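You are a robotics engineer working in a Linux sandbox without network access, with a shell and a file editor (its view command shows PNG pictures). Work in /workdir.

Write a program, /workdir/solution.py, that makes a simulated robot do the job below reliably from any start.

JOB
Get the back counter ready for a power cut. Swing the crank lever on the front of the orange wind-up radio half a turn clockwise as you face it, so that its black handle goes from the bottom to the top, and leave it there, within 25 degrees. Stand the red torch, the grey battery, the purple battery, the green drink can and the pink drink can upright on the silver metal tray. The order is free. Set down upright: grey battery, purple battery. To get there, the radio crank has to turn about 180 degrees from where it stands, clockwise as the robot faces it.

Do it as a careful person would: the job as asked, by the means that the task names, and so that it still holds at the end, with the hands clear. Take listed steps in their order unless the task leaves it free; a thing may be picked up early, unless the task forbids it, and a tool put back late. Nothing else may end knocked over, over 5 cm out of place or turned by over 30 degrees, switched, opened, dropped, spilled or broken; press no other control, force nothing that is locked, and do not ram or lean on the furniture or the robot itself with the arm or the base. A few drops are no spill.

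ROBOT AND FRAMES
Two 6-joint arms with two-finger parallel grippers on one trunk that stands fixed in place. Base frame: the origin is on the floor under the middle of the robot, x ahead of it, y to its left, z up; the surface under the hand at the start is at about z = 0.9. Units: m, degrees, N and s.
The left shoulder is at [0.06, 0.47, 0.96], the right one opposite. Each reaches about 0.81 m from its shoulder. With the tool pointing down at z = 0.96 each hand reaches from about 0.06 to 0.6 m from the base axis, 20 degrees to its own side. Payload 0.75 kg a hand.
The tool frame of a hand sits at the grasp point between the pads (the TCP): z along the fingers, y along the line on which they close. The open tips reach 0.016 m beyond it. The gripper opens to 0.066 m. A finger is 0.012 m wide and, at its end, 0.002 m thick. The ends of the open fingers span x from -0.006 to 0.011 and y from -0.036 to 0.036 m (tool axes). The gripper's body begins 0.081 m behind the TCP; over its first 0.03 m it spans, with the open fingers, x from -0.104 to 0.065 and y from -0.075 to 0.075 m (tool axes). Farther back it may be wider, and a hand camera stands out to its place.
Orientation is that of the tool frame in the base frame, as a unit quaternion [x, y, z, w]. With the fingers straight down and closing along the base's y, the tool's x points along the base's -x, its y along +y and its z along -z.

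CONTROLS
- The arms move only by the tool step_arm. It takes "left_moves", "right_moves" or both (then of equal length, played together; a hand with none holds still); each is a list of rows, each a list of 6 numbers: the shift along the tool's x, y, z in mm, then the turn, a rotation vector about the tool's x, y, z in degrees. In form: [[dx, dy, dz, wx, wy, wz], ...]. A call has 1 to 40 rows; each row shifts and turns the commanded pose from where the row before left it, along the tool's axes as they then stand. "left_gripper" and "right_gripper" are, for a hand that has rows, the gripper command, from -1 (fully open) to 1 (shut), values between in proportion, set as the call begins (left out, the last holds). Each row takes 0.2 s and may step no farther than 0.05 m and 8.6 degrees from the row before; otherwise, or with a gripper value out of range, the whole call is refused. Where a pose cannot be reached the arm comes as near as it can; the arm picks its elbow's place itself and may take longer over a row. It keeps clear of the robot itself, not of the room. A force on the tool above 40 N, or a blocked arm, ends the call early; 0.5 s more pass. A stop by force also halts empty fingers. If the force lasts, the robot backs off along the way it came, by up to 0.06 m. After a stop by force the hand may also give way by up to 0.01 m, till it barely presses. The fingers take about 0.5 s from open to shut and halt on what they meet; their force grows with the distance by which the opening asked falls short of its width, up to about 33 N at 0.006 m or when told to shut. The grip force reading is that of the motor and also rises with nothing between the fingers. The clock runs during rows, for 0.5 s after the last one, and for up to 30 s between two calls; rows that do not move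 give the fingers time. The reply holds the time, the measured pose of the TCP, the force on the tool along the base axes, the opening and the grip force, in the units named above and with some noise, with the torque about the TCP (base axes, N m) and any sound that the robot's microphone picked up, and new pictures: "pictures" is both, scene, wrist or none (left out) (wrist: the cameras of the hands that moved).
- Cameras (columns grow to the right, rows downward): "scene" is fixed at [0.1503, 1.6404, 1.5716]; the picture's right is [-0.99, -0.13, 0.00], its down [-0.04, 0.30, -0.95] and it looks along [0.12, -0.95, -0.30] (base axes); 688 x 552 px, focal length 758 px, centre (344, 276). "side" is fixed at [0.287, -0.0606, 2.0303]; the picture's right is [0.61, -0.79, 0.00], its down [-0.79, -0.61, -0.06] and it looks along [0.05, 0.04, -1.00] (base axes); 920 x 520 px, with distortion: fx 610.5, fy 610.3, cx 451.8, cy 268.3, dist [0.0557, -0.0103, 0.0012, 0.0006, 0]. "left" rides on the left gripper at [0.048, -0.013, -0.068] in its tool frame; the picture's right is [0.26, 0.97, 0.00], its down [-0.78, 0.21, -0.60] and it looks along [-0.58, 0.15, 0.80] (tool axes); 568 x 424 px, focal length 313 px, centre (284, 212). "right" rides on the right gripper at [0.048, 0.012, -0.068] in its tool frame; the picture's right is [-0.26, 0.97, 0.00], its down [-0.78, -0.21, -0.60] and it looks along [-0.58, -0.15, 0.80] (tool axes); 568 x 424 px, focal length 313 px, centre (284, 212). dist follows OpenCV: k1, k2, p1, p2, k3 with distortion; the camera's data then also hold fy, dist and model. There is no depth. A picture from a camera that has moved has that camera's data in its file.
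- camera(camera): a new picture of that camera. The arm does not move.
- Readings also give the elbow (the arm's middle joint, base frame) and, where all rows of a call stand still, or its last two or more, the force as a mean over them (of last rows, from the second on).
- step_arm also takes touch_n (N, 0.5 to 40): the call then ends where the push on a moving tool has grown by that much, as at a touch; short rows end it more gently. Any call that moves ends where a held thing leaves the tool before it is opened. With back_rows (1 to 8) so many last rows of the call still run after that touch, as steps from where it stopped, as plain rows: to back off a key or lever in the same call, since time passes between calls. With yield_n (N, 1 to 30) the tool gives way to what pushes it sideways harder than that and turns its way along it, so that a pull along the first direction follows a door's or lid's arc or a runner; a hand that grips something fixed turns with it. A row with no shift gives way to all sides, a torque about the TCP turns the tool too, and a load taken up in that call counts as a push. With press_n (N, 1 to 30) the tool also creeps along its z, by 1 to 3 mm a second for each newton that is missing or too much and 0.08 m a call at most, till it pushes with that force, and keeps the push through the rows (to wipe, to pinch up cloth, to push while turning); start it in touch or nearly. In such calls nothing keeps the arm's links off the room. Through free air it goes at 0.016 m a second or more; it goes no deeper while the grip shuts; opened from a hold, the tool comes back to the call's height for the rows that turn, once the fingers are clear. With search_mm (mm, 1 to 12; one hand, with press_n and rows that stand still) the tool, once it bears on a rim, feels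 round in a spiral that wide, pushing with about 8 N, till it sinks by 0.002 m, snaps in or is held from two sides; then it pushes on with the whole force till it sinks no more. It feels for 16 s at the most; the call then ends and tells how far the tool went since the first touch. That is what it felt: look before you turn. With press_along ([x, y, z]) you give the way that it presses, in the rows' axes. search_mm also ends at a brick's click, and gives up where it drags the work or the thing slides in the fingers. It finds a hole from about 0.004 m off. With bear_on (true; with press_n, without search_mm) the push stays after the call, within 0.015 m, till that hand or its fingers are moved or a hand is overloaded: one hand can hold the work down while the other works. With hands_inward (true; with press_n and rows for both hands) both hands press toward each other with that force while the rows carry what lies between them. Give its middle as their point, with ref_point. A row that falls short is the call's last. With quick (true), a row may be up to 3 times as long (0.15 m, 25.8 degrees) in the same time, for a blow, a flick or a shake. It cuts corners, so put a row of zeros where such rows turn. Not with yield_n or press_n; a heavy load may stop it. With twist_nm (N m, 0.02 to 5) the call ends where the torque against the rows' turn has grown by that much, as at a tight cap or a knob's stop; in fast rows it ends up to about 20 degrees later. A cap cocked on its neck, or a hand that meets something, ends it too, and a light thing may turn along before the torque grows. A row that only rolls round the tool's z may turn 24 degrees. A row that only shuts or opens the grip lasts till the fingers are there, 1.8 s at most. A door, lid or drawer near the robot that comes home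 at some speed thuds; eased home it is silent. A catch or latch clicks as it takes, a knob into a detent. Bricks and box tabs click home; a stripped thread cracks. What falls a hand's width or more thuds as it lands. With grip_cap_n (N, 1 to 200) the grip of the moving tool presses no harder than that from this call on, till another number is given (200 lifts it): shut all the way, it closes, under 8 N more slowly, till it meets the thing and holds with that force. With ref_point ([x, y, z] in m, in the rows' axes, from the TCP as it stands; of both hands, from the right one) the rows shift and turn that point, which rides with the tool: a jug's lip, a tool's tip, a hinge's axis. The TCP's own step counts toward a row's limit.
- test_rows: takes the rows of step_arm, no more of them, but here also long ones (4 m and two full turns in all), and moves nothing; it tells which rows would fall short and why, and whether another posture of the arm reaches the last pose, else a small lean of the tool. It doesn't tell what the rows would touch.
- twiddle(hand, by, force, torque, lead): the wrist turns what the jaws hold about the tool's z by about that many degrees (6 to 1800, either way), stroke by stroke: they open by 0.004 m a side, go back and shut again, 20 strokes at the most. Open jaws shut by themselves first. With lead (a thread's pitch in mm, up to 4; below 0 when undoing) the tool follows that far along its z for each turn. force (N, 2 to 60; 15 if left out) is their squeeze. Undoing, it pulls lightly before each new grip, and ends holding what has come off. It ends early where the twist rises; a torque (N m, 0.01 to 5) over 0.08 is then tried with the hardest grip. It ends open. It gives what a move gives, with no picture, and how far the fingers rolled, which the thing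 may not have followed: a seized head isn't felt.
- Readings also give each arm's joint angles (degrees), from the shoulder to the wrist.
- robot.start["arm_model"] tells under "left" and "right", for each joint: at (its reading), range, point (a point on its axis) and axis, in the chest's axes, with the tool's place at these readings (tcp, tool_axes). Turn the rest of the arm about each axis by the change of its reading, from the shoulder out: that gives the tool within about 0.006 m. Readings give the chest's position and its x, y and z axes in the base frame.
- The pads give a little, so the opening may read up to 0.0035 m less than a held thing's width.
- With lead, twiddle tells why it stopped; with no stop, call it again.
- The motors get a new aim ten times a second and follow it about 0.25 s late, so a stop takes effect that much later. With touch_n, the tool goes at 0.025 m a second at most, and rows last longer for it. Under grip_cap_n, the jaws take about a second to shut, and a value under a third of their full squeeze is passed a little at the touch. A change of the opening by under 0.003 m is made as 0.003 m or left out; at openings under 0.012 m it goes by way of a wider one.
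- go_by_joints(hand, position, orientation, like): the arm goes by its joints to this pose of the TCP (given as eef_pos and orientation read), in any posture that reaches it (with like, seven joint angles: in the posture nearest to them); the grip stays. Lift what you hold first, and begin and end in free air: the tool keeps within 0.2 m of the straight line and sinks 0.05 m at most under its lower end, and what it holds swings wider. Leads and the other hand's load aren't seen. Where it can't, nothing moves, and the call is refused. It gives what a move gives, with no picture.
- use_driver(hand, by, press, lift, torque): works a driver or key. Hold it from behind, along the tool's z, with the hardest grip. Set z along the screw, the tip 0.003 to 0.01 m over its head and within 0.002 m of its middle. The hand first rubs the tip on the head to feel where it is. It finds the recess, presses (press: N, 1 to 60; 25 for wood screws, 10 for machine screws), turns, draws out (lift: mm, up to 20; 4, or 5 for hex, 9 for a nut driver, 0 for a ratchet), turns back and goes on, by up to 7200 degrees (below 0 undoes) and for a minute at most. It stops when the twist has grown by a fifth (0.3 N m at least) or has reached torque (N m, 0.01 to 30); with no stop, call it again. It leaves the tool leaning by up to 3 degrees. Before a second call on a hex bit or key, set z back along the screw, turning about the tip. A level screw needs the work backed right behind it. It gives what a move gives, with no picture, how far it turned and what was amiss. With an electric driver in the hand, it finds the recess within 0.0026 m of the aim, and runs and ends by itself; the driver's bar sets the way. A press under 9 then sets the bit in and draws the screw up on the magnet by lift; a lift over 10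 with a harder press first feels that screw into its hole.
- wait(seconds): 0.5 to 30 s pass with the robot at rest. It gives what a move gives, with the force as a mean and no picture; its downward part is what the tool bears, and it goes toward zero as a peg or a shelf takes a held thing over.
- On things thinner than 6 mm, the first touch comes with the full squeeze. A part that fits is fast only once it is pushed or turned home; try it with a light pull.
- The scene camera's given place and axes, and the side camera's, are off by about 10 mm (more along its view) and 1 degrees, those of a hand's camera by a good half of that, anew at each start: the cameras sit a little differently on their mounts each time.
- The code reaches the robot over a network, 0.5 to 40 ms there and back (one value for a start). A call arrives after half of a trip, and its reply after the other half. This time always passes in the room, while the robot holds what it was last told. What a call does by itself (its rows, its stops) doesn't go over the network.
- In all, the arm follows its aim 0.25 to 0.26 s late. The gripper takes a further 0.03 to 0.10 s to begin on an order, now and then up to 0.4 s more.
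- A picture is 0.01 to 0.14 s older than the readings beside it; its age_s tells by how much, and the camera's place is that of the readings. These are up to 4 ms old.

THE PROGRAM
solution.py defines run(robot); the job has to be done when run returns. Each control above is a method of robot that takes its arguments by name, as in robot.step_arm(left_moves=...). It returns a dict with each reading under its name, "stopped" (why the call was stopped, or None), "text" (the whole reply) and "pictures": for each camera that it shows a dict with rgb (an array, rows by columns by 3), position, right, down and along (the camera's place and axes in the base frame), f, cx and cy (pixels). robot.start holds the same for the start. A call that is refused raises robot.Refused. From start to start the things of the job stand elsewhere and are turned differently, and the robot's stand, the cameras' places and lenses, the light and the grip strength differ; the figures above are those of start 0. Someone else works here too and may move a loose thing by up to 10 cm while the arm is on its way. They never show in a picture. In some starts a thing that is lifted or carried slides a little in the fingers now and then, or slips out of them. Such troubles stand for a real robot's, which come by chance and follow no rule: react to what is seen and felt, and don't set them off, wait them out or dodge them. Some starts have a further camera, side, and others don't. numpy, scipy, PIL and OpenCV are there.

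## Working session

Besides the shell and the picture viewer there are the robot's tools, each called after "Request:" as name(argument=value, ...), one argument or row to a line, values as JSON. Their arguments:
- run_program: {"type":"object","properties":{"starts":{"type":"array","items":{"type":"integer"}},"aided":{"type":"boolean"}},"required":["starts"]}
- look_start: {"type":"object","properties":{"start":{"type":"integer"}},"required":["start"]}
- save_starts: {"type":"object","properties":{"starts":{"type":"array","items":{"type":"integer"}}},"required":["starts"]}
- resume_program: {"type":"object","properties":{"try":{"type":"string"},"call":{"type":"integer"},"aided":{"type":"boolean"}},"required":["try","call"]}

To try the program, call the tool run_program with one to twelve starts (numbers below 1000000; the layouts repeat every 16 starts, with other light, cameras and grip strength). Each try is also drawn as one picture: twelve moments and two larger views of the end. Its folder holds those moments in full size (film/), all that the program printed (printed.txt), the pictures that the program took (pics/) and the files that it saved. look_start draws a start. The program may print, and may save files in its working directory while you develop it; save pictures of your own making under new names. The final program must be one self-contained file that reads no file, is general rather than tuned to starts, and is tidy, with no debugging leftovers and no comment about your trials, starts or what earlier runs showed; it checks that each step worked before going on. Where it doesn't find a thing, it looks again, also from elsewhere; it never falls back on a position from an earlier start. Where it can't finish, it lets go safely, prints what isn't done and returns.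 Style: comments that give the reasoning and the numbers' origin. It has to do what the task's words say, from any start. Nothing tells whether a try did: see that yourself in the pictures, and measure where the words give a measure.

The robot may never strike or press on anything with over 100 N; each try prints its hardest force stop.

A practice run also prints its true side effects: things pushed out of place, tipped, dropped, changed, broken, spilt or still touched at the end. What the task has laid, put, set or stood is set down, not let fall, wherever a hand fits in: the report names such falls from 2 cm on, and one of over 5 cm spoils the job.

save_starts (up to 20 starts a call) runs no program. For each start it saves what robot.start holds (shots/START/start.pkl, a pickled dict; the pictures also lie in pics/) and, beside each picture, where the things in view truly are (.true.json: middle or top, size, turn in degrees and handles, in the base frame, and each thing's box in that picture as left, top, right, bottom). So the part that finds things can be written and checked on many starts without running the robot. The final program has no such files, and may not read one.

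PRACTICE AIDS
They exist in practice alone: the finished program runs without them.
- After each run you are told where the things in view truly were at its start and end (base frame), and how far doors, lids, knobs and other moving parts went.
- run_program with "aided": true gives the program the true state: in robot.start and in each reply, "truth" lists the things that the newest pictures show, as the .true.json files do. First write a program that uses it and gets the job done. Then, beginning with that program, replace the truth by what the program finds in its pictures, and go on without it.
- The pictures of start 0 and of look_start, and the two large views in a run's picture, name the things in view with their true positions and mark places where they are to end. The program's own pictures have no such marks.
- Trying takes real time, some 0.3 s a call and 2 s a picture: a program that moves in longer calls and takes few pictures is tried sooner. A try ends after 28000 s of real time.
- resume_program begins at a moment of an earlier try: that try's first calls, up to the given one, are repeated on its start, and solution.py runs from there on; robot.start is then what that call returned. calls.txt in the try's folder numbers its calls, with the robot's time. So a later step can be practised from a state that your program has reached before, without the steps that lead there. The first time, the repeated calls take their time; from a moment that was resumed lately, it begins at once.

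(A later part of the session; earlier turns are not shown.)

```bash
cd /workdir && wc -l src/*.py && cat src/90_job.py
```

```text
  106 src/10_geom.py
  177 src/20_view.py
  253 src/30_solids.py
  155 src/40_fixtures.py
  145 src/50_reach.py
  153 src/60_scene.py
  251 src/70_plan.py
  166 src/80_arm.py
  433 src/90_job.py
 1839 total

# ---------------------------------------------------------------- the job

GRIP_FORCE = 20         # holds a full can well and doesn't dent it
KNOB_FORCE = 9          # the pads have to twist on the crank's handle; a hard grip triples the effort
SURVEY_HEIGHT = 1.27    # as high as the wrist can still look down from
SAFE_HEIGHT = 1.09      # the fingertips clear the torch, which is the tallest thing
ATTEMPTS = 6            # setbacks after which a step is given up


def perch(hand, bearing):
    """High and drawn in, out of the other arm's way, with the camera toward a bearing."""
    return from_polar(hand, [0.2, bearing, SURVEY_HEIGHT, 0, 12, 0])


def viewpoint(hand, point, back, height, lean):
    """So far short of a point, or as near to that as the arm gets without stretching."""
    span, wrist = point - SHOULDER[hand], -WRIST_TO_TCP * tool_axes(np.array([0, 0, 0, 0, lean, 0]))[:, 2]
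    farthest = np.sqrt(0.575 ** 2 - (height + wrist[2] - SHOULDER[hand][2]) ** 2) - wrist[0]
    return from_polar(hand, [np.clip(np.hypot(*span[:2]) - back, 0.19, farthest), heading(span), height, 0, lean, 0])


class Load:
    """A thing in the fingers, in the tool's frame."""

    def __init__(self, arm, thing, grasp, middle, axis):
        self.thing, self.grip, self.grasp = thing, grip_for(thing), grasp
        self.middle, self.axis = (middle - grasp[:3]) @ arm.axes, axis @ arm.axes
        self.floor = arm.tcp[2] - self.depth(arm.axes)      # the counter's height as this hand reads it

    def depth(self, axes):
        """How far under the TCP its lowest point is."""
        solid = self.thing.solid
        return middle_of(solid, self.middle, axes @ self.axis)[2] - TOP - axes[2] @ self.middle

    def balls(self):
        solid = self.thing.solid
        along = np.linspace(-0.5, 0.5, 5)[:, None] * (solid.height - solid.radius)
        return np.c_[self.middle + along * self.axis, np.full(5, solid.radius)]

    def skin(self, view):
        """The side that faces the camera, unrolled at a millimetre a row from 0.04 under its foot:
        how sharply the brightness changes along it, and NaN where it is out of sight."""
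        solid, axes = self.thing.solid, turn(view.tilt) @ view.tool
        foot = view.tcp + axes @ (self.middle - self.axis * solid.height / 2)
        frame = solid.frame(view.eye, foot, axes @ self.axis)[0]
        z, around = np.mgrid[-0.04:solid.height + 0.005:0.001, -0.7:0.7:0.05]
        pixels = view.index(view.project(foot + np.dstack([np.cos(around), np.sin(around), z / solid.radius]) @ frame * solid.radius))
        slope = np.diff(cv2.GaussianBlur(log_colours(view.rgb, 1.5)[0][pixels], (0, 0), 1), axis=0)
        return np.where(view.free[pixels][1:], np.sqrt(abs(slope)), np.nan)

    def held(self, arm):
        return arm.width > 0.6 * self.grip.width

    def where(self, arm):
        """The thing as it is if it is let go now."""
        axis = arm.axes @ self.axis
        return Thing(self.thing.name, at_height(arm.tcp + arm.axes @ self.middle, TOP), 0.008, axis if lies(axis) else UP)


class Job:
    def __init__(self, robot):
        self.arms = {hand: Arm(robot, hand) for hand in HANDS}
        self.scene, self.setbacks = Scene(), Counter()
        self.push = 2.0     # what the crank takes, as far as is known

    # ---- getting about and looking

    def travel(self, arm, goal):
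        arm.follow(find_route(arm.hand, arm.pose, goal, hand_balls(arm.hand, arm.width), self.scene.obstacles()))
        arm.learn_droop()

    def park(self, arm):
        goal = perch(arm.hand, heading(at_height(self.scene.tray, TOP) - SHOULDER[arm.hand]))
        if np.linalg.norm(goal[:3] - arm.pose[:3]) > 0.03:
            self.travel(arm, goal)

    def other(self, hand):
        return self.arms[HANDS[hand == HANDS[0]]]

    def choose(self, hand):
        """The arm that is to work, with the other one out of its way."""
        self.park(self.other(hand))
        return self.arms[hand]

    def look_from(self, hand, pose):
        arm = self.choose(hand)
        self.travel(arm, pose)
        return arm.look()

    def withdraw(self, arm):
        """After a setback: open, draw back a little and go straight up, above all that stands."""
        for attempt in range(3):
            try:
                if arm.tcp[2] < SAFE_HEIGHT - 0.01:
                    arm.weight = 0.0
                    arm.fingers(OPEN)
                    if arm.tcp[0] > self.scene.pivot[0] - 0.11 or attempt:
                        arm.follow(shifted(backed(arm.pose, 0.04), 0.015 * UP), 0.05)
                    arm.rise(SAFE_HEIGHT)
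                break
            except Setback as why:
                print("While drawing back:", why)
        arm.unflip(perch(arm.hand, heading(arm.tcp - SHOULDER[arm.hand])))

    def sweep_views(self, arm, bearings):
        """Pictures from high up, where nothing can be hit, the first from where the hand is."""
        shots = [(arm.picture, (arm.tcp, arm.axes))]
        for bearing in bearings:
            ends = to_polar(arm.hand, np.array([arm.pose, perch(arm.hand, INWARD[arm.hand] * bearing)]))
            arm.follow(from_polar(arm.hand, np.linspace(*ends, 9)), pictures="wrist")
            shots.append((arm.picture, (arm.tcp, arm.axes)))
        quality, mount = fit_mount(arm.hand, [picture for picture, _ in shots], shots[-1][1])
        if quality > 0.3:
            arm.bias.mount = mount
        return [View(picture, pose, OPEN, arm.bias) for picture, pose in shots]

    def survey(self):
        """Find the radio, the tray and the things; from other bearings if the first don't show them."""
        scene, views = self.scene, []
        for bearings in ((50, 25, 0), (60, 37, 12)):
            left, right = (self.sweep_views(arm, bearings) for arm in self.arms.values())
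            views += left + right
            radios = [RadioSighting(view) for view in left[:2] + right[:2]]
            radio = max(radios, key=lambda sighting: sighting.score)
            if radio.score < 0.42:
                continue
            scene.pivot, scene.pivot_error, scene.angle = radio.place, radio.error, radio.angle
            for sighting in radios:
                if sighting.score > 0.5 and level_distance(sighting.place, radio.place) < 0.06:
                    sighting.view.bias.learn(sighting.view, sighting.tilt)
            scene.see_things([view.align() for view in views])
            score, tray = fit_box([view.align() for view in views], "tray")
            if score > 0.5:
                scene.tray = tray
                for name in ("basket", "cash box"):
                    score, pose = fit_box(views, name)
                    if score > 0.2:
                        scene.boxes[name] = pose
                return self.view_tray(first=True)
        raise Setback("the radio or the tray isn't in sight")

    def view_tray(self, first=False):
        """Both hands look at the tray from close above; their errors partly cancel. Later looks
        are hindered by what stands on it, so they only count if it has clearly been moved."""
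        scene = self.scene
        views = [self.look_from(hand, viewpoint(hand, at_height(scene.tray, TOP), 0.12, 1.18, 8)) for hand in HANDS]
        seen = scene.see_things(views)
        pose, moved = scene.find_tray(views)
        if first or moved:
            scene.tray = pose
        return seen

    def viewpoints(self, name):
        """Where to look for a thing: round its last place first, then over the whole counter."""
        if name in self.scene.things:
            place = self.scene.things[name].place
            for hand in sorted(HANDS, key=lambda hand: level_distance(place, SHOULDER[hand])):
                yield hand, viewpoint(hand, place, 0.12, 1.13, 20)
                yield hand, viewpoint(hand, place, 0.05, 1.18, 0)
        for hand in HANDS:
            for radius, bearing in ((0.22, 55), (0.4, 45), (0.4, 20), (0.22, 20), (0.22, -20), (0.4, -10)):
                yield hand, from_polar(hand, [radius, INWARD[hand] * bearing, 1.18, 0, 10, 0])

    def look_for(self, name):
        for hand, pose in self.viewpoints(name):
            if name in self.scene.see_things([self.look_from(hand, pose)]):
                return
        self.setbacks[name] += ATTEMPTS // 2 - 1        # a second search is all that is worth it
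        raise Setback(f"the {name} is nowhere in sight")

    def preview(self, name, hand):
        """A look from a safe height at what a step is about, and at what stands round it."""
        scene = self.scene
        point, back, lean = (scene.pivot, 0.22, 30) if name == CRANK else (scene.things[name].place, 0.12, 20)
        view = self.look_from(hand, viewpoint(hand, point, back, 1.12, lean))
        seen = scene.see_things([view])
        if not (scene.see_radio(view) if name == CRANK else name in seen):
            raise Setback(f"the {name} doesn't show where it was")

    # ---- the crank

    def swing_crank(self, step):
        """Stroke by stroke, with a close look before and after each."""
        scene, arm = self.scene, self.choose(step.hand)
        arm.fingers(KNOB_OPENING)
        for _ in range(9):
            stroke, believed = next(strokes(scene, arm.hand)), scene.angle
            hold = stroke.pose(stroke.handles[0, 0], believed)
            scene.failed[CRANK].append(hold)        # till it has worked
            sighting = scene.see_radio(self.look_from(arm.hand, crank_lookout(hold)))
            if not sighting:
                raise Setback("the crank isn't in sight")
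            if CRANK in self.open_steps() and abs(scene.angle - believed) < 15:
                self.take_handle(arm, stroke, sighting)
                try:
                    self.wind(arm, stroke)
                finally:
                    self.leave_handle(arm)
            elif CRANK not in self.open_steps():
                return
            scene.failed[CRANK].pop()
        raise Setback("the crank doesn't get to the top")

    def take_handle(self, arm, stroke, sighting):
        """Come in slowly along the fingers. The readings' error changes as the wrist rolls, so the
        handle is sighted once more with the wrist as it will hold it."""
        angle, handle = sighting.angle, sighting.handle
        arm.follow(shifted(backed(stroke.pose(handle, angle), 0.06), 0.008 * UP))
        again = RadioSighting(arm.look(), sighting.place)
        if again.score > 0.35 and np.linalg.norm(again.handle - handle) < 0.02:
            handle = again.handle
        hold = stroke.pose(handle, angle)
        near = backed(hold, 0.035)
        arm.follow(near, 0.06)
        arm.settle(near[:3], [0.003, 0.003, 0.003])
        arm.shift(hold[:3] - arm.tcp, 0.03)
        arm.settle(hold[:3], [0.003, 0.0025, 0.0025])
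        arm.fingers(0, 7, grip_cap_n=KNOB_FORCE)
        if not 0.016 < arm.width < 0.032:
            self.leave_handle(arm)
            raise Setback("the crank's handle isn't in the fingers")

    def leave_handle(self, arm):
        """Stop pushing, open and draw back."""
        arm.relax()
        arm.fingers(KNOB_OPENING)
        arm.follow([shifted(arm.pose, 0.004 * UP), shifted(backed(arm.pose, 0.06), 0.01 * UP)], 0.07)

    def wind(self, arm, stroke):
        """Lead the handle round to the end of a stroke. Each command lies a few degrees ahead of
        it, and beyond that by as much as the arm gives way to the push. That push grows while the
        crank stays behind and drops when it runs ahead. Where the hand strays from the handle's
        circle, the pads are sliding, and it is pushed back."""
        scene, goal = self.scene, stroke.angles[-1]
        handle = arm.tcp + KNOB_HOLD * arm.axes[:, 2]
        centre, way = handle - CRANK_RADIUS * crank_arm(scene.angle), np.sign(goal - scene.angle)
        stalls, astray = 0, 0.0
        while way * (goal - scene.angle) > 2 and stalls < 14:
            before, aim = scene.angle, scene.angle + 8 * way
            arm.push(stroke.pose(handle + CRANK_RADIUS * (crank_arm(aim) - crank_arm(before)), aim),
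                     self.push * crank_arm(aim + 90 * way) - np.clip(800 * astray, -6, 6) * crank_arm(aim),
                     grip_cap_n=max(KNOB_FORCE, 4 + self.push / 2))
            handle = arm.tcp + KNOB_HOLD * arm.axes[:, 2]
            _, y, z = handle - centre
            astray = np.hypot(y, z) - CRANK_RADIUS
            if abs(astray) > 0.013 or arm.width < 0.016:
                raise Setback("the crank's handle slipped out")
            scene.angle = (np.degrees(np.arctan2(y, -z)) + 90) % 360 - 90
            stalls += way * (scene.angle - before) < 2
            # A degree of the crank is 0.9 mm, for which the arm pushes with about 0.3 N.
            self.push = np.clip(self.push + 0.3 * way * (aim - scene.angle), 0, 30)
        self.push = max(self.push - 2, 0)

    # ---- the five things

    def move_thing(self, step):
        """Take a thing to its spot. If it can't be put there, it goes back to where it was."""
        scene, arm = self.scene, self.choose(step.hand)
        arm.fingers(grip_for(scene.things[step.name]).opening)
        scene.failed[step.name].append(step.take)       # till it has worked
        poses = self.hover(arm, scene.things[step.name], step.take)
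        load = poses and self.pick(arm, scene.things[step.name], *poses)
        scene.failed[step.name].pop()
        if not load:
            return
        put = step.put
        if not lies(tool_axes(put) @ load.axis):
            put = arm.squared(put + [0, 0, 0, 0, np.degrees(np.arccos(-load.axis[2])) - put[4], 0], UP)
        try:
            arrived = self.bring(arm, load, put) and not self.tray_has_moved(self.other(arm.hand))
            if not arrived:
                self.bring(arm, load, load.grasp)
            self.set_down(arm, load)
        finally:
            scene.things[step.name] = load.where(arm)
        self.let_go(arm, load)
        if not arrived:
            self.view_tray()
            raise Setback(f"the {step.name} had to be put back")

    def hover(self, arm, thing, take):
        """Sight the thing from close behind and go to straight above it. Gives the aim that brings
        the hand to the grasp, and that grasp; or None if the plan no longer fits how it stands.

        Someone may move it meanwhile, so it is looked at once more from above. Little of it shows
        there; in doubt, the hand goes back for a better look."""
        for _ in range(2):
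            view = self.look_from(arm.hand, lookout(take, thing.top(), lies(thing.axis)))
            sighting = self.scene.see_things([view]).get(thing.name)
            if not sighting:
                raise Setback(f"the {thing.name} doesn't show where it was")
            if level_distance(sighting.place, thing.place) > 0.02 or sighting.axis @ thing.axis < 0.97:
                return None
            axis = self.scene.things[thing.name].axis
            grasp = arm.squared(np.r_[hold_point(sighting.foot, sighting.axis, grip_for(thing)), take[3:]], axis)
            over = above(grasp, thing.top() + sighting.rise)
            arm.follow(over, 0.08)
            arm.settle(over[:3], [0.003, 0.0012, 0.008])
            check = fit_thing(arm.look(), thing.name, sighting.place, axis, 0.004)
            if check.score > min(0.65, 1.6 * check.seen) and level_distance(check.place, sighting.place) < 0.012:
                break
        return shifted(arm.pose, (grasp[2] - over[2]) * UP), grasp

    def pick(self, arm, thing, aim, grasp):
        """Come straight down round the thing and close on it."""
        grip = grip_for(thing)
        arm.follow(aim, 0.04)
        if arm.tcp[2] - grasp[2] > 0.012:
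            raise Setback(f"a finger came down on the {thing.name}")
        arm.settle(grasp[:3], [0.004, 0.003, 0.003])
        arm.fingers(0, 7, grip_cap_n=GRIP_FORCE)
        if abs(arm.width - grip.width + 0.001) > 0.006:
            raise Setback(f"the {thing.name} isn't in the fingers")
        arm.weight = grip.weight
        return Load(arm, thing, grasp, grasp[:3] + thing.axis * (thing.solid.height / 2 - grip.height), thing.axis)

    def bring(self, arm, load, put):
        """Carry the load to over a spot, at a second try if the arm is stopped. Gives whether it is there."""
        for _ in range(2):
            try:
                self.carry(arm, load, put)
                return True
            except Setback as why:
                if not load.held(arm):
                    raise
                print(f"While carrying the {load.thing.name}:", why)
        return False

    def tray_has_moved(self, arm):
        """The idle hand looks on from afar. That is rough, so it raises the alarm only once."""
        moved = not self.setbacks["tray"] and self.scene.find_tray([arm.look()])[1]
        self.setbacks["tray"] += moved
        return moved

    def carry(self, arm, load, put):
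        """Slowly, and no higher than the tray's rim asks for, so that a slip does little harm."""
        scene = self.scene
        arm.rise(load.floor + load.depth(arm.axes) + CARRY_HEIGHT)
        goal = np.r_[put[:2], load.floor + load.depth(tool_axes(put)) + CARRY_HEIGHT, put[3:]]
        balls, obstacles = np.r_[hand_balls(arm.hand, arm.width), load.balls()], scene.obstacles(load.thing.name)
        arm.follow(find_route(arm.hand, np.r_[arm.tcp, arm.pose[3:]], goal, balls, obstacles, scene.edge()), 0.06)
        arm.settle(goal[:3], [0.006, 0.006, 1.0])

    def set_down(self, arm, load):
        """Lower it till the hand no longer follows: then it rests on what is under it. The joints
        can also stick for a step or two, so a halt well above the tray has to last longer."""
        floor = load.floor + load.depth(arm.axes)
        try:
            arm.shift(min(floor + 0.018 - arm.tcp[2], -0.005) * UP, 0.04, rest=1)
            heights = [np.inf] * 4 + [arm.tcp[2]]
            while heights[-3 if arm.tcp[2] < floor + 0.009 else -5] - arm.tcp[2] > 0.003 and arm.tcp[2] > floor - 0.03:
                arm.shift(-0.004 * UP, 0.03, rest=1)
                heights.append(arm.tcp[2])
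        except Setback:
            if arm.tcp[2] > floor + 0.012 or not load.held(arm):
                raise

    def let_go(self, arm, load):
        """Open, leave straight up and see that the thing stays as it was put."""
        thing, put = self.scene.things[load.thing.name], np.r_[arm.tcp, arm.pose[3:]]
        top = thing.top() + arm.tcp[2] - load.depth(arm.axes) - TOP
        arm.weight = 0.0
        arm.fingers(load.grip.opening)
        arm.rise(above(put, top)[2])
        arm.follow(shifted(lookout(put, top, lies(thing.axis)), SAG * UP), 0.08)
        if thing.name not in self.scene.see_things([arm.look()]):
            raise Setback(f"the {thing.name} doesn't show where it was put")

    # ---- the whole

    def open_steps(self):
        return [CRANK] * int(abs(self.scene.angle - 180) > 12) + [name for name in LOOKS if not self.scene.on_tray(name)]

    def attempt(self, name, action, *arguments):
        """Do a part of a step. After a setback the hands get clear and its thing is looked for anew."""
        try:
            action(*arguments)
            return True
        except Setback as why:
            print(f"Setback ({name}):", why)
            self.setbacks[name] += 1
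            if name in self.scene.things:
                self.scene.things[name].lost, self.scene.things[name].error = True, 0.03
            for arm in self.arms.values():
                self.withdraw(arm)
            return False

    def do_step(self, step, todo):
        self.preview(step.name, step.hand)
        if step.name in self.open_steps():
            step = plan(self.scene, todo, [step.name])[1][0]
            (self.swing_crank if step.name == CRANK else self.move_thing)(step)

    def confirm(self):
        """Look at everything again, since a later step may have upset an earlier one."""
        scene, seen = self.scene, self.view_tray()
        for name in LOOKS:
            if scene.on_tray(name) and name not in seen:
                scene.things[name].lost = True
        hand = min(HANDS, key=lambda hand: level_distance(scene.pivot, SHOULDER[hand]))
        self.preview(CRANK, hand)

    def work(self):
        """Step by step till a last look finds nothing left that is worth trying."""
        scene, confirmed = self.scene, False
        for _ in range(40):
            todo = [name for name in self.open_steps() if self.setbacks[name] < ATTEMPTS]
            missing = [name for name in todo if name != CRANK and scene.missing(name)]
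            if missing:
                self.attempt(missing[0], self.look_for, missing[0])
            elif todo:
                # A step that keeps failing waits for the others, which may make room for it.
                fewest = min(self.setbacks[name] // 2 for name in todo)
                step = plan(scene, todo, [name for name in todo if self.setbacks[name] // 2 == fewest])[1][0]
                self.attempt(step.name, self.do_step, step, todo)
                confirmed = False
            elif confirmed or self.setbacks["last look"] > 1:
                break
            else:
                confirmed = self.attempt("last look", self.confirm)


def run(robot):
    job = Job(robot)
    if not any(job.attempt("first look", job.survey) for _ in range(2)):
        print("Nothing is done: the radio and the tray weren't found.")
        return
    job.work()
    for arm in job.arms.values():
        job.attempt("leaving", job.park, arm)
    left = job.open_steps()
    print("Not done: " + ", ".join(left) if left else "Done: the crank is at the top and all five things stand on the tray.")
```

```bash
cd /workdir && cat src/80_arm.py src/70_plan.py
```

```text
# ---------------------------------------------------------------- one arm

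# The shoulder and the elbow trail their command by a set angle whichever way they turn, and the
# shoulder also droops. Far out, that is 0.03 m between going up and going down. A little less than
# the measured friction is made up for, so that nothing overshoots. The droop is learnt as it goes.
FRICTION, USUAL_DROOP = np.radians([0.8, 0.32]), np.radians([0.5, 0.0])


class Setback(Exception):
    """A step didn't work out; the job looks again and plans anew."""


class Arm:
    """One arm.

    pose:     where its tool is meant to be.
    command:  what the robot was last told, as (point, axes); rows are relative to that.
    """

    def __init__(self, robot, hand):
        self.robot, self.hand, self.bias = robot, hand, Bias(hand)
        self.read(robot.start)
        self.command, self.slack, self.droop, self.weight = (self.tcp, self.axes), USUAL_DROOP, USUAL_DROOP, 0.0
        self.pose = make_poses(self.tcp, heading(-self.axes[:, 0]), 0)

    def read(self, reply):
        self.tcp = np.array(reply[self.hand + "_eef_pos"])
        self.axes = Rotation.from_quat(reply[self.hand + "_orientation"]).as_matrix()
        self.width, self.picture = reply[self.hand + "_width"], reply["pictures"].get(self.hand)
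        self.force, self.joints = np.array(reply[self.hand + "_ft_force"]), reply[self.hand + "_joint angles"]
        self.stopped = reply.get("stopped") or self.hand + " hand out of reach" in reply["text"] and "out of reach"
        self.pushing = None     # the arm's length and the force, while it is told to push

    def play(self, frames, rest=2, **options):
        """Command (point, axes) frames in turn, then stand still. Gives why it stopped, if it did."""
        rows, commands = [], [self.command]
        for point, axes in [*frames, *[frames[-1] if frames else self.command] * rest]:
            start, start_axes = commands[-1]
            spin = turn_vector(start_axes.T @ axes)
            count = 1 + int(max(np.linalg.norm(point - start) / 0.045, np.degrees(np.linalg.norm(spin)) / 8))
            for k in range(count):
                rows.append((np.r_[1000 * (point - start) @ commands[-1][1], np.degrees(spin)] / count).tolist())
                commands.append((start + (point - start) * (k + 1) / count, start_axes @ turn(spin * (k + 1) / count)))
        for k in range(0, len(rows), 40):
            try:
                self.read(self.robot.step_arm(**{self.hand + "_moves": rows[k:k + 40]}, **options))
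            except self.robot.Refused as why:
                return f"a move was refused: {why}"
            self.command = commands[min(k + 40, len(rows))]
            if stopped := self.stopped:
                self.reset()
                return stopped
        return None

    def by_joints(self, point, axes, like):
        try:
            self.read(self.robot.go_by_joints(hand=self.hand, position=point.tolist(), like=like,
                                              orientation=Rotation.from_matrix(axes).as_quat().tolist()))
        except self.robot.Refused as why:
            print(f"The {self.hand} arm didn't go by its joints: {why}")
            return False
        self.command, self.slack = (point, axes), self.droop
        return True

    def reset(self):
        """After a stop, or a pose out of reach, the robot changes its command without telling just
        how. Sending the arm to where it is makes the command known again."""
        self.command = self.tcp, self.axes
        self.by_joints(*self.command, self.joints)

    def unflip(self, pose):
        """A wrist that went through being straight is flipped over and soon meets its limits. If it
        is, the arm goes to a pose with the wrist bent the usual way."""
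        flipped = self.joints[5] < 0 or abs(self.joints[4]) > 150
        if flipped and self.by_joints(pose[:3], tool_axes(pose), [*self.joints[:4], 0, 100, 0]):
            self.pose = pose

    def follow(self, poses, speed=0.15, **options):
        """Go through poses at about a speed in m/s, easing in and out."""
        poses = np.vstack([self.pose, poses])
        legs = np.diff(poses, axis=0)
        rows = np.maximum(np.linalg.norm(legs[:, :3], axis=1) / (0.2 * speed), abs(legs[:, 3:]).sum(1) / (40 * speed))
        marks = np.r_[0, np.cumsum(rows + 1e-6)]
        pace = np.r_[0, np.cumsum(np.sin(np.linspace(0.25, np.pi - 0.25, 1 + int(1.3 * marks[-1]))) ** 0.5)]
        poses = np.array([np.interp(marks[-1] * pace / pace[-1], marks, column) for column in poses.T]).T
        poses = within_reach(self.hand, poses)
        frames = []
        for pose, change in zip(poses[1:], np.diff(elbow_for(self.hand, backed(poses, WRIST_TO_TCP)[:, :3])[1], axis=0)):
            self.slack = np.clip(self.slack + 5 * change, -FRICTION, FRICTION)      # crosses over as a joint turns back
            frames.append(braced(self.hand, pose, self.weight * UP, self.slack - self.droop))
        stopped = self.play(frames, **options)
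        self.pose = poses[-1]
        if stopped:
            miss = np.linalg.norm(poses[:, :3] - self.tcp, axis=1) + 0.1 * np.linalg.norm(tool_axes(poses) - self.axes, axis=(1, 2))
            self.pose = np.r_[self.tcp, poses[miss.argmin(), 3:]]
            raise Setback(stopped)

    def learn_droop(self):
        """After a move through free air: take in a part of how far the hand has ended too low."""
        sunk = (self.pose[2] - self.tcp[2]) / level_distance(self.tcp, SHOULDER[self.hand])
        self.droop = np.clip(self.droop + [0.25 * sunk, 0], 0, np.radians(2))

    def relax(self):
        """Stop pushing: be told to be where the hand is."""
        self.pose, self.slack = np.r_[self.tcp, self.pose[3:]], np.zeros(2)
        self.play([(self.tcp + self.droop[0] * level_distance(self.tcp, SHOULDER[self.hand]) * UP, self.axes)])

    def shift(self, shift, speed=0.06, **options):
        self.follow(shifted(self.pose, shift), speed, **options)

    def rise(self, height):
        """Straight up till the readings show a height."""
        for _ in range(4):
            if self.tcp[2] < height - 0.004:
                self.shift((height - self.tcp[2]) * UP, 0.05, rest=1)

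    def settle(self, point, tolerance):
        """Friction leaves the tool some millimetres off its aim, so the aim is moved by what is
        missing, till that is within a tolerance: ahead, to the side and up."""
        side = unit(self.axes[:, 1] * [1, 1, 0])
        frame = np.array([np.cross(side, UP), side, UP])
        for _ in range(7):
            missing = frame @ (point - self.tcp)
            if (abs(missing) <= tolerance).all():
                return
            self.shift(np.clip(0.8 * missing * (abs(missing) > 0.5 * np.array(tolerance)), -0.01, 0.01) @ frame, rest=1)

    def squared(self, pose, axis):
        """The pose, rolled so that the fingers truly close at right angles to an axis."""
        axes = tool_axes(pose)
        x, y, _ = axis @ turn(self.bias.tilt(pose[:3], axes)[0]) @ axes
        return pose + [0, 0, 0, 0, 0, np.clip(np.degrees(np.arctan(y / x)), -15, 15)]

    def fingers(self, opening, rest=4, **options):
        self.play([], rest, **{self.hand + "_gripper": 1 - 2 * opening / OPEN}, **options)

    def look(self):
        self.picture = None
        for _ in range(3):
            self.play([], 1, pictures="wrist")
            if self.picture:
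                return View(self.picture, (self.tcp, self.axes), self.width, self.bias)
        raise Setback(f"the {self.hand} camera gives no picture")

    def push(self, pose, force, **options):
        """Make for a pose against a force, which is built up by 6 N a row.

        Along its own length a stretched arm is stiff, some 20 N a millimetre. So the wrist is sent
        that way only so far that the whole reading stays under the 40 N that stop the arm; what is
        left over, the hand makes up by swinging."""
        def length_at(point, axes):
            return np.linalg.norm(point - WRIST_TO_TCP * axes[:, 2] - SHOULDER[self.hand])

        last_length, last_force = self.pushing or (length_at(*self.command), np.zeros(3))
        line = unit(arm_shape(self.hand, pose)[1] - SHOULDER[self.hand])
        wanted, *nudged = (length_at(pose[:3], tool_axes(pose + nudge)) for nudge in np.eye(6)[[0, 3, 4]])
        softness = (UPPER_ARM ** 2 - wanted ** 2 / 4) / 210
        along, room = line @ (force - last_force - self.force), 28 - 0.6 * np.linalg.norm(force)
        length = np.clip(wanted, last_length - softness * (along + room), last_length - softness * (along - room))
        slope = np.array(nudged) - wanted
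        pose = pose + np.r_[0, 0, 0, np.clip(slope * (length - wanted) / (slope @ slope + 0.0005 ** 2), -5, 5), 0]
        self.pose = shifted(pose, (length - length_at(pose[:3], tool_axes(pose))) * line)
        forces = np.linspace(last_force, force, 2 + int(np.linalg.norm(force - last_force) / 6))[1:]
        if not self.play([braced(self.hand, self.pose, force, -self.droop) for force in forces], 1, **options):
            self.pushing = length, force

# ---------------------------------------------------------------- order, grasps and spots

# How far from its foot a thing is held, its width there, the opening on the way in and its weight.
# Upright, each is held above its middle, so it hangs straight, and far enough below its top to stay
# in the pads if it slides a little. Lying, it is held close to its middle, so it doesn't swing.
Grip = namedtuple("Grip", "height width opening weight")
GRIPS = {CAN: Grip(0.095, 0.058, OPEN, 3.0), TORCH: Grip(0.135, 0.053, OPEN, 1.0), CELL: Grip(0.04, 0.033, 0.054, 1.2)}
LYING_GRIPS = {CAN: GRIPS[CAN]._replace(height=0.08), TORCH: GRIPS[TORCH]._replace(height=0.072, width=0.033),
               CELL: GRIPS[CELL]._replace(height=0.036)}
LEANS = np.array([25, 35, 45, 55, 62])[:, None, None]       # angles between the fingers and a thing's axis
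SWINGS = np.arange(-45, 46, 15)                             # azimuths of the hand, from straight out
KNOB_OPENING = 0.052
KNOB_HOLD = 0.004       # the handle is held this far beyond the TCP, which spares that much reach
CARRY_HEIGHT = 0.035    # clears the tray's rim of 0.018 though the thing slides a little in the pads
TRAY_FLOOR = np.array([0.18, 0.12])     # half the length and width inside the rim
CRANK = "crank"
Step = namedtuple("Step", "name hand take put")


def grip_for(thing):
    return (LYING_GRIPS if lies(thing.axis) else GRIPS)[thing.solid]


def above(grasp, top):
    """Straight over a grasp, with the fingertips a centimetre higher than the thing's top."""
    return shifted(grasp, UP * (top + 0.026 - grasp[..., 2:3]))


def lookout(grasp, top, lying):
    """Drawn back from `above` till most of the thing is in sight. The camera sees no more steeply
    down than the fingers point, so a tall thing and a big lean need more room."""
    axes = tool_axes(grasp)
    if lying:
        return shifted(above(grasp, top), 0.03 * axes[..., 0] * [1, 1, 0] - 0.05 * axes[..., 2])
    back = np.clip(1.1 * (top - TOP) * np.tan(np.radians(grasp[..., 4:5])) - 0.1, 0.045, 0.1)
    return shifted(above(grasp, top), 0.005 * UP - back * unit(axes[..., 2] * [1, 1, 0]))


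def stages(grasps, top, lying):
    return [grasps, above(grasps, top), lookout(grasps, top, lying)]


def hold_point(foot, axis, grip):
    """Where the TCP goes. On a lying thing it stays a little high, so the tips clear the counter."""
    point = foot + axis * grip.height
    return at_height(point, max(point[2], TOP + 0.022))


def upright_grasps(hand, places, grip):
    points = at_height(places, TOP + grip.height)[:, None]
    return make_poses(points, heading(points - SHOULDER[hand]) + SWINGS, LEANS)


def lying_grasps(hand, thing, leans):
    """What the upright grasps become when the thing lies, with the hand more or less above it."""
    solid, axis, leans = thing.solid, thing.axis, np.radians(leans)[..., None]
    point = hold_point(middle_of(solid, thing.place, axis) - axis * solid.height / 2, axis, grip_for(thing))
    aside, spin = unit(np.cross(UP, axis)), np.radians(np.tile(np.arange(-30, 31, 10), 2))[:, None]
    toward = np.cos(spin) * np.cross(aside, axis) + np.sin(spin) * aside
    x, z = -np.cos(leans) * toward - np.sin(leans) * axis, np.sin(leans) * toward - np.cos(leans) * axis
    # A hand that points back toward the robot is given as leaning backward, not as turned round.
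    bearing = heading(point - SHOULDER[hand])
    outward = np.where(abs(wrapped(heading(z) - bearing)) > 90, -1, 1)
    poses = make_poses(point, bearing + wrapped(heading(outward[..., None] * z) - bearing),
                       outward * np.degrees(np.arccos(-z[..., 2])))
    poses[..., 5] = heading((x[..., None] * tool_axes(poses)).sum(-2)) % 360 - np.repeat([0, 360], len(spin) // 2)
    return poses


def tried(poses, failed):
    """The cost of being close to grasps that have failed."""
    return sum(0.4 * np.exp(-(((poses - pose)[..., 3:] / 12) ** 2).sum(-1)) for pose in failed)


class Ways:
    """Poses that a hand could use, each with the stages that lead to it, and what they cost."""

    def __init__(self, hand, stages, width, fixed, extra):
        self.poses, self.known = stages[0], {}
        self.sweep = Sweep(hand, np.array(stages), hand_balls(hand, width))
        self.base = extra + risk(self.sweep.spare.min(0)) + sum(map(self.near, fixed))

    def near(self, obstacle):
        if obstacle not in self.known:
            self.known[obstacle] = risk(self.sweep.gap(obstacle).min(0))
        return self.known[obstacle]

    def cost(self, obstacles):
        return self.base + sum(map(self.near, obstacles))


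class Carry:
    """The ways for one hand to stand one thing on the tray. The hand leans there by the angle at
    which it took hold of the thing's axis, so the thing comes down upright."""

    def __init__(self, scene, thing, hand):
        self.thing, self.hand = thing, hand
        solid, grip, lying, fixed = thing.solid, grip_for(thing), lies(thing.axis), scene.fixtures()
        awkward = 0.03 * (SWINGS / 45) ** 2 + 0.03 * ((LEANS - 42) / 20) ** 2
        takes = lying_grasps(hand, thing, LEANS) if lying else upright_grasps(hand, thing.place[None], grip)
        self.take = Ways(hand, stages(takes, thing.top(), lying), grip.opening, fixed,
                         tried(takes, scene.failed[thing.name]) + (0 if lying else awkward))
        local = np.mgrid[-0.125:0.126:0.03125, -0.066:0.067:0.033].reshape(2, -1).T
        self.spots = scene.from_tray(local)
        rim = risk(TRAY_FLOOR - abs(local) - solid.radius - 0.008).sum(1)
        way, puts = thing.place - self.spots, upright_grasps(hand, self.spots, grip)
        arrival = shifted(puts, (0.06 * unit(way) + CARRY_HEIGHT * UP)[:, None])
        self.put = Ways(hand, [*stages(puts, TOP + solid.height, False), arrival], grip.opening, fixed,
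                        awkward + (rim + 0.3 * np.linalg.norm(way, axis=1))[:, None])
        self.room, self.axis, self.known = solid.radius + 0.012, UP, {}

    def crowding(self, other):
        """For each spot, the cost of another thing that stands close to it or in the way to it."""
        if other not in self.known:
            start, ends = (to_polar(self.hand, make_poses(x, 0, 0)) for x in (self.thing.place, self.spots))
            way = from_polar(self.hand, start + np.linspace(0.15, 0.8, 9)[:, None, None] * (ends - start))
            self.known[other] = (risk(level_gap(other, *self.spots.T[:2]) - self.room)
                                 + 0.25 * ramp(level_gap(other, way[..., 0], way[..., 1]).min(0), 0.07, 0.02))
        return self.known[other]

    def choices(self, others):
        """(cost, step, what is there afterwards) for the best few spots."""
        take, put = self.take.cost(others)[:, 0], self.put.cost(others)
        total = take.min(1)[:, None] + put.min(2) + sum(map(self.crowding, others))
        for spot in np.argsort(total.min(0))[:20]:
            k = total[:, spot].argmin()
            step = Step(self.thing.name, self.hand, self.take.poses[k, 0, take[k].argmin()],
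                        self.put.poses[k, spot, put[k, spot].argmin()])
            yield total[k, spot], step, Thing(self.thing.name, self.spots[spot], 0.01, self.axis).prism()


class Fetch(Carry):
    """A thing that lies far out, with its top away from the robot, can't be taken from that end.
    It is first brought, as it lies, close to a shoulder, where the hand can point backward too."""

    def __init__(self, scene, thing, hand):
        self.thing, self.hand = thing, hand
        grip, fixed = grip_for(thing), scene.fixtures()
        takes = lying_grasps(hand, thing, np.array([75, 100, 115, 125, 135, 142])[:, None, None]).reshape(-1, 1, 1, 6)
        takes = takes[np.argsort(-arm_shape(hand, takes)[2].ravel())[:30]]
        self.take = Ways(hand, stages(takes, thing.top(), True), grip.opening, fixed, tried(takes, scene.failed[thing.name]))
        polar = np.mgrid[0.3:0.43:0.04, -10:61:7].reshape(2, -1).T * [1, INWARD[hand]]
        self.spots = from_polar(hand, np.c_[polar, np.full(len(polar), TOP), np.zeros((len(polar), 3))])[:, :3]
        puts = make_poses(at_height(self.spots, takes[0, 0, 0, 2])[:, None], polar[:, 1:] + SWINGS[1::2], takes[..., 4], takes[..., 5])
        self.room, self.axis, self.known = thing.solid.height / 2 + 0.03, thing.axis, {}
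        tray = prism(scene.tray, TRAY_FLOOR + 0.015, yaw=scene.tray[2])
        tight = risk(self.spots[:, 0] - scene.edge() - 0.09) + risk(level_gap(tray, *self.spots.T[:2]) - self.room + 0.02)
        self.put = Ways(hand, stages(puts, thing.top(), True), grip.opening, fixed,
                        (tight + 0.3 * np.linalg.norm(thing.place - self.spots, axis=1))[:, None])


def crank_poses(handle, angle, azimuth, lean, skew):
    """Poses at the handle. It doesn't spin on its lever, so the hand has to roll along with it or
    it would roll out of the pads. With no skew, a pad faces the way that the handle goes."""
    poses, lever = make_poses(handle, azimuth, lean), angle + skew
    x, y, _ = np.moveaxis((crank_arm(lever)[..., None] * tool_axes(poses)).sum(-2), -1, 0)
    poses[..., 5] = lever + wrapped(np.degrees(np.arctan2(y, x)) - lever)
    return backed(poses, KNOB_HOLD)


def crank_lookout(pose):
    """Drawn back from the handle and upright, where the camera sees it with the radio's panels."""
    return backed(make_poses(pose[..., :3], pose[..., 3], np.minimum(pose[..., 4], 58)), 0.075)


class Stroke:
    """How one hand turns the crank through a part of its half turn.

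    Far out, the shoulder's friction alone reads as 30 N, close to the force that stops the arm. So
    the shoulder stays where it is as far as it can, and the wrist swings the hand."""

    def __init__(self, scene, hand, start, end):
        self.hand, self.angles, self.failed = hand, np.linspace(start, end, 5), scene.failed[CRANK]
        self.handles = scene.pivot + handle_offset(self.angles[:, None])
        # Wherever the tray's rim truly runs, the camera under the hand should stay above it.
        self.fixed = [*scene.fixtures(crank=False), prism(scene.pivot - [0.31, 0, 0], (0.2, 0.3), top=TOP + 0.014)]
        things = list(scene.prisms().values())
        seeds = [[INWARD[hand] * azimuth, 60, skew] * 2 for azimuth in (5, 30) for skew in (0, -180)]
        _, self.row = max((maximise(lambda rows: -self.ways(rows).cost(things), seed, [10, 7, 15] * 2, 12, 64)
                           for seed in seeds), key=lambda result: result[0])

    def poses(self, rows, handle, angle):
        """Poses for rows that hold azimuth, lean and skew at the stroke's start and at its end."""
        share = np.clip((angle - self.angles[0]) / (self.angles[-1] - self.angles[0]), -0.3, 1.2)
        return crank_poses(handle, angle, *(rows[..., k] + share * (rows[..., k + 3] - rows[..., k]) for k in range(3)))

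    def pose(self, handle, angle):
        return self.poses(self.row, handle, angle)

    def ways(self, rows):
        poses = self.poses(rows, self.handles, self.angles[:, None])
        axes, (elbow, wrist, _) = tool_axes(poses), arm_shape(self.hand, poses)
        stretch = np.linalg.norm(wrist - SHOULDER[self.hand], axis=-1).max(0)
        shoulder, lift = (abs(np.diff(joint[..., 2], axis=0)).sum(0) for joint in (elbow, wrist))
        slant = abs(axes[..., 0, 1]).max(0)     # of the pads against the handle's axis
        twist = abs((axes[1:, ..., 2] * axes[:-1, ..., 0]).sum(-1)).sum(0)      # of the pads on the handle
        skews = (rows[:, [2, 5]] + 90) % 180 - 90
        awkward = (0.5 * (stretch / 0.58) ** 60 + 8 * shoulder + lift + 0.1 * (slant / 0.35) ** 4 + 0.1 * twist ** 2
                   + 0.025 * ((skews / 30) ** 2).sum(1) + 0.04 * ((rows[:, 5] - rows[:, 2]) / 15) ** 2)
        return Ways(self.hand, [*poses, *backed(poses[[0, -1]], 0.05), crank_lookout(poses[0])], 0.032, self.fixed,
                    awkward + tried(poses[0], self.failed))


def strokes(scene, hand):
    """What is left of the half turn, in strokes short enough for the handle to stay in the pads."""
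    ends = np.linspace(scene.angle, 180, 2 + int(abs(180 - scene.angle) / 52))
    return (Stroke(scene, hand, start, end) for start, end in zip(ends, ends[1:]))


class Swing:
    """What it costs one hand to turn the crank to the top."""

    def __init__(self, scene, hand):
        self.hand, self.ways = hand, [stroke.ways(stroke.row[None]) for stroke in strokes(scene, hand)]

    def choices(self, others):
        yield sum(ways.cost(others)[0] for ways in self.ways), Step(CRANK, self.hand, None, None), None


def options_for(scene, name):
    """The hands' ways to do a step, without those that are far worse than the best."""
    for kind in [Swing] if name == CRANK else [Carry, Fetch] if lies(scene.things[name].axis) else [Carry]:
        both = [Swing(scene, hand) if kind is Swing else kind(scene, scene.things[name], hand) for hand in HANDS]
        alone = [next(option.choices([]))[0] for option in both]
        if min(alone) < 2.5:
            break
    return [option for option, cost in zip(both, alone) if cost < min(alone) + 0.5]


def plan(scene, todo, firsts):
    """The cheapest order of the open steps that begins with one of `firsts`, with a hand, a grasp and
    a spot for each: a beam search that keeps the best few beginnings for each set of finished steps."""
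    options = {name: options_for(scene, name) for name in todo}
    beam = [(0.0, [], scene.prisms())]
    for _ in todo:
        grown = {}
        for cost, steps, stands in beam:
            done = {step.name for step in steps}
            for name in [name for name in todo if name not in done] if done else firsts:
                others = {other: stand for other, stand in stands.items() if other != name}
                for option in options[name]:
                    for extra, step, stand in option.choices(list(others.values())):
                        after = {**others, name: stand} if stand else others
                        grown.setdefault(frozenset(done | {name}), []).append((cost + extra, steps + [step], after))
        beam = []
        for group in grown.values():
            group.sort(key=lambda entry: entry[0])
            distinct = {frozenset(entry[2].values()): entry for entry in reversed(group)}
            beam += sorted(distinct.values(), key=lambda entry: entry[0])[:15]
    return beam[0][:2]
```

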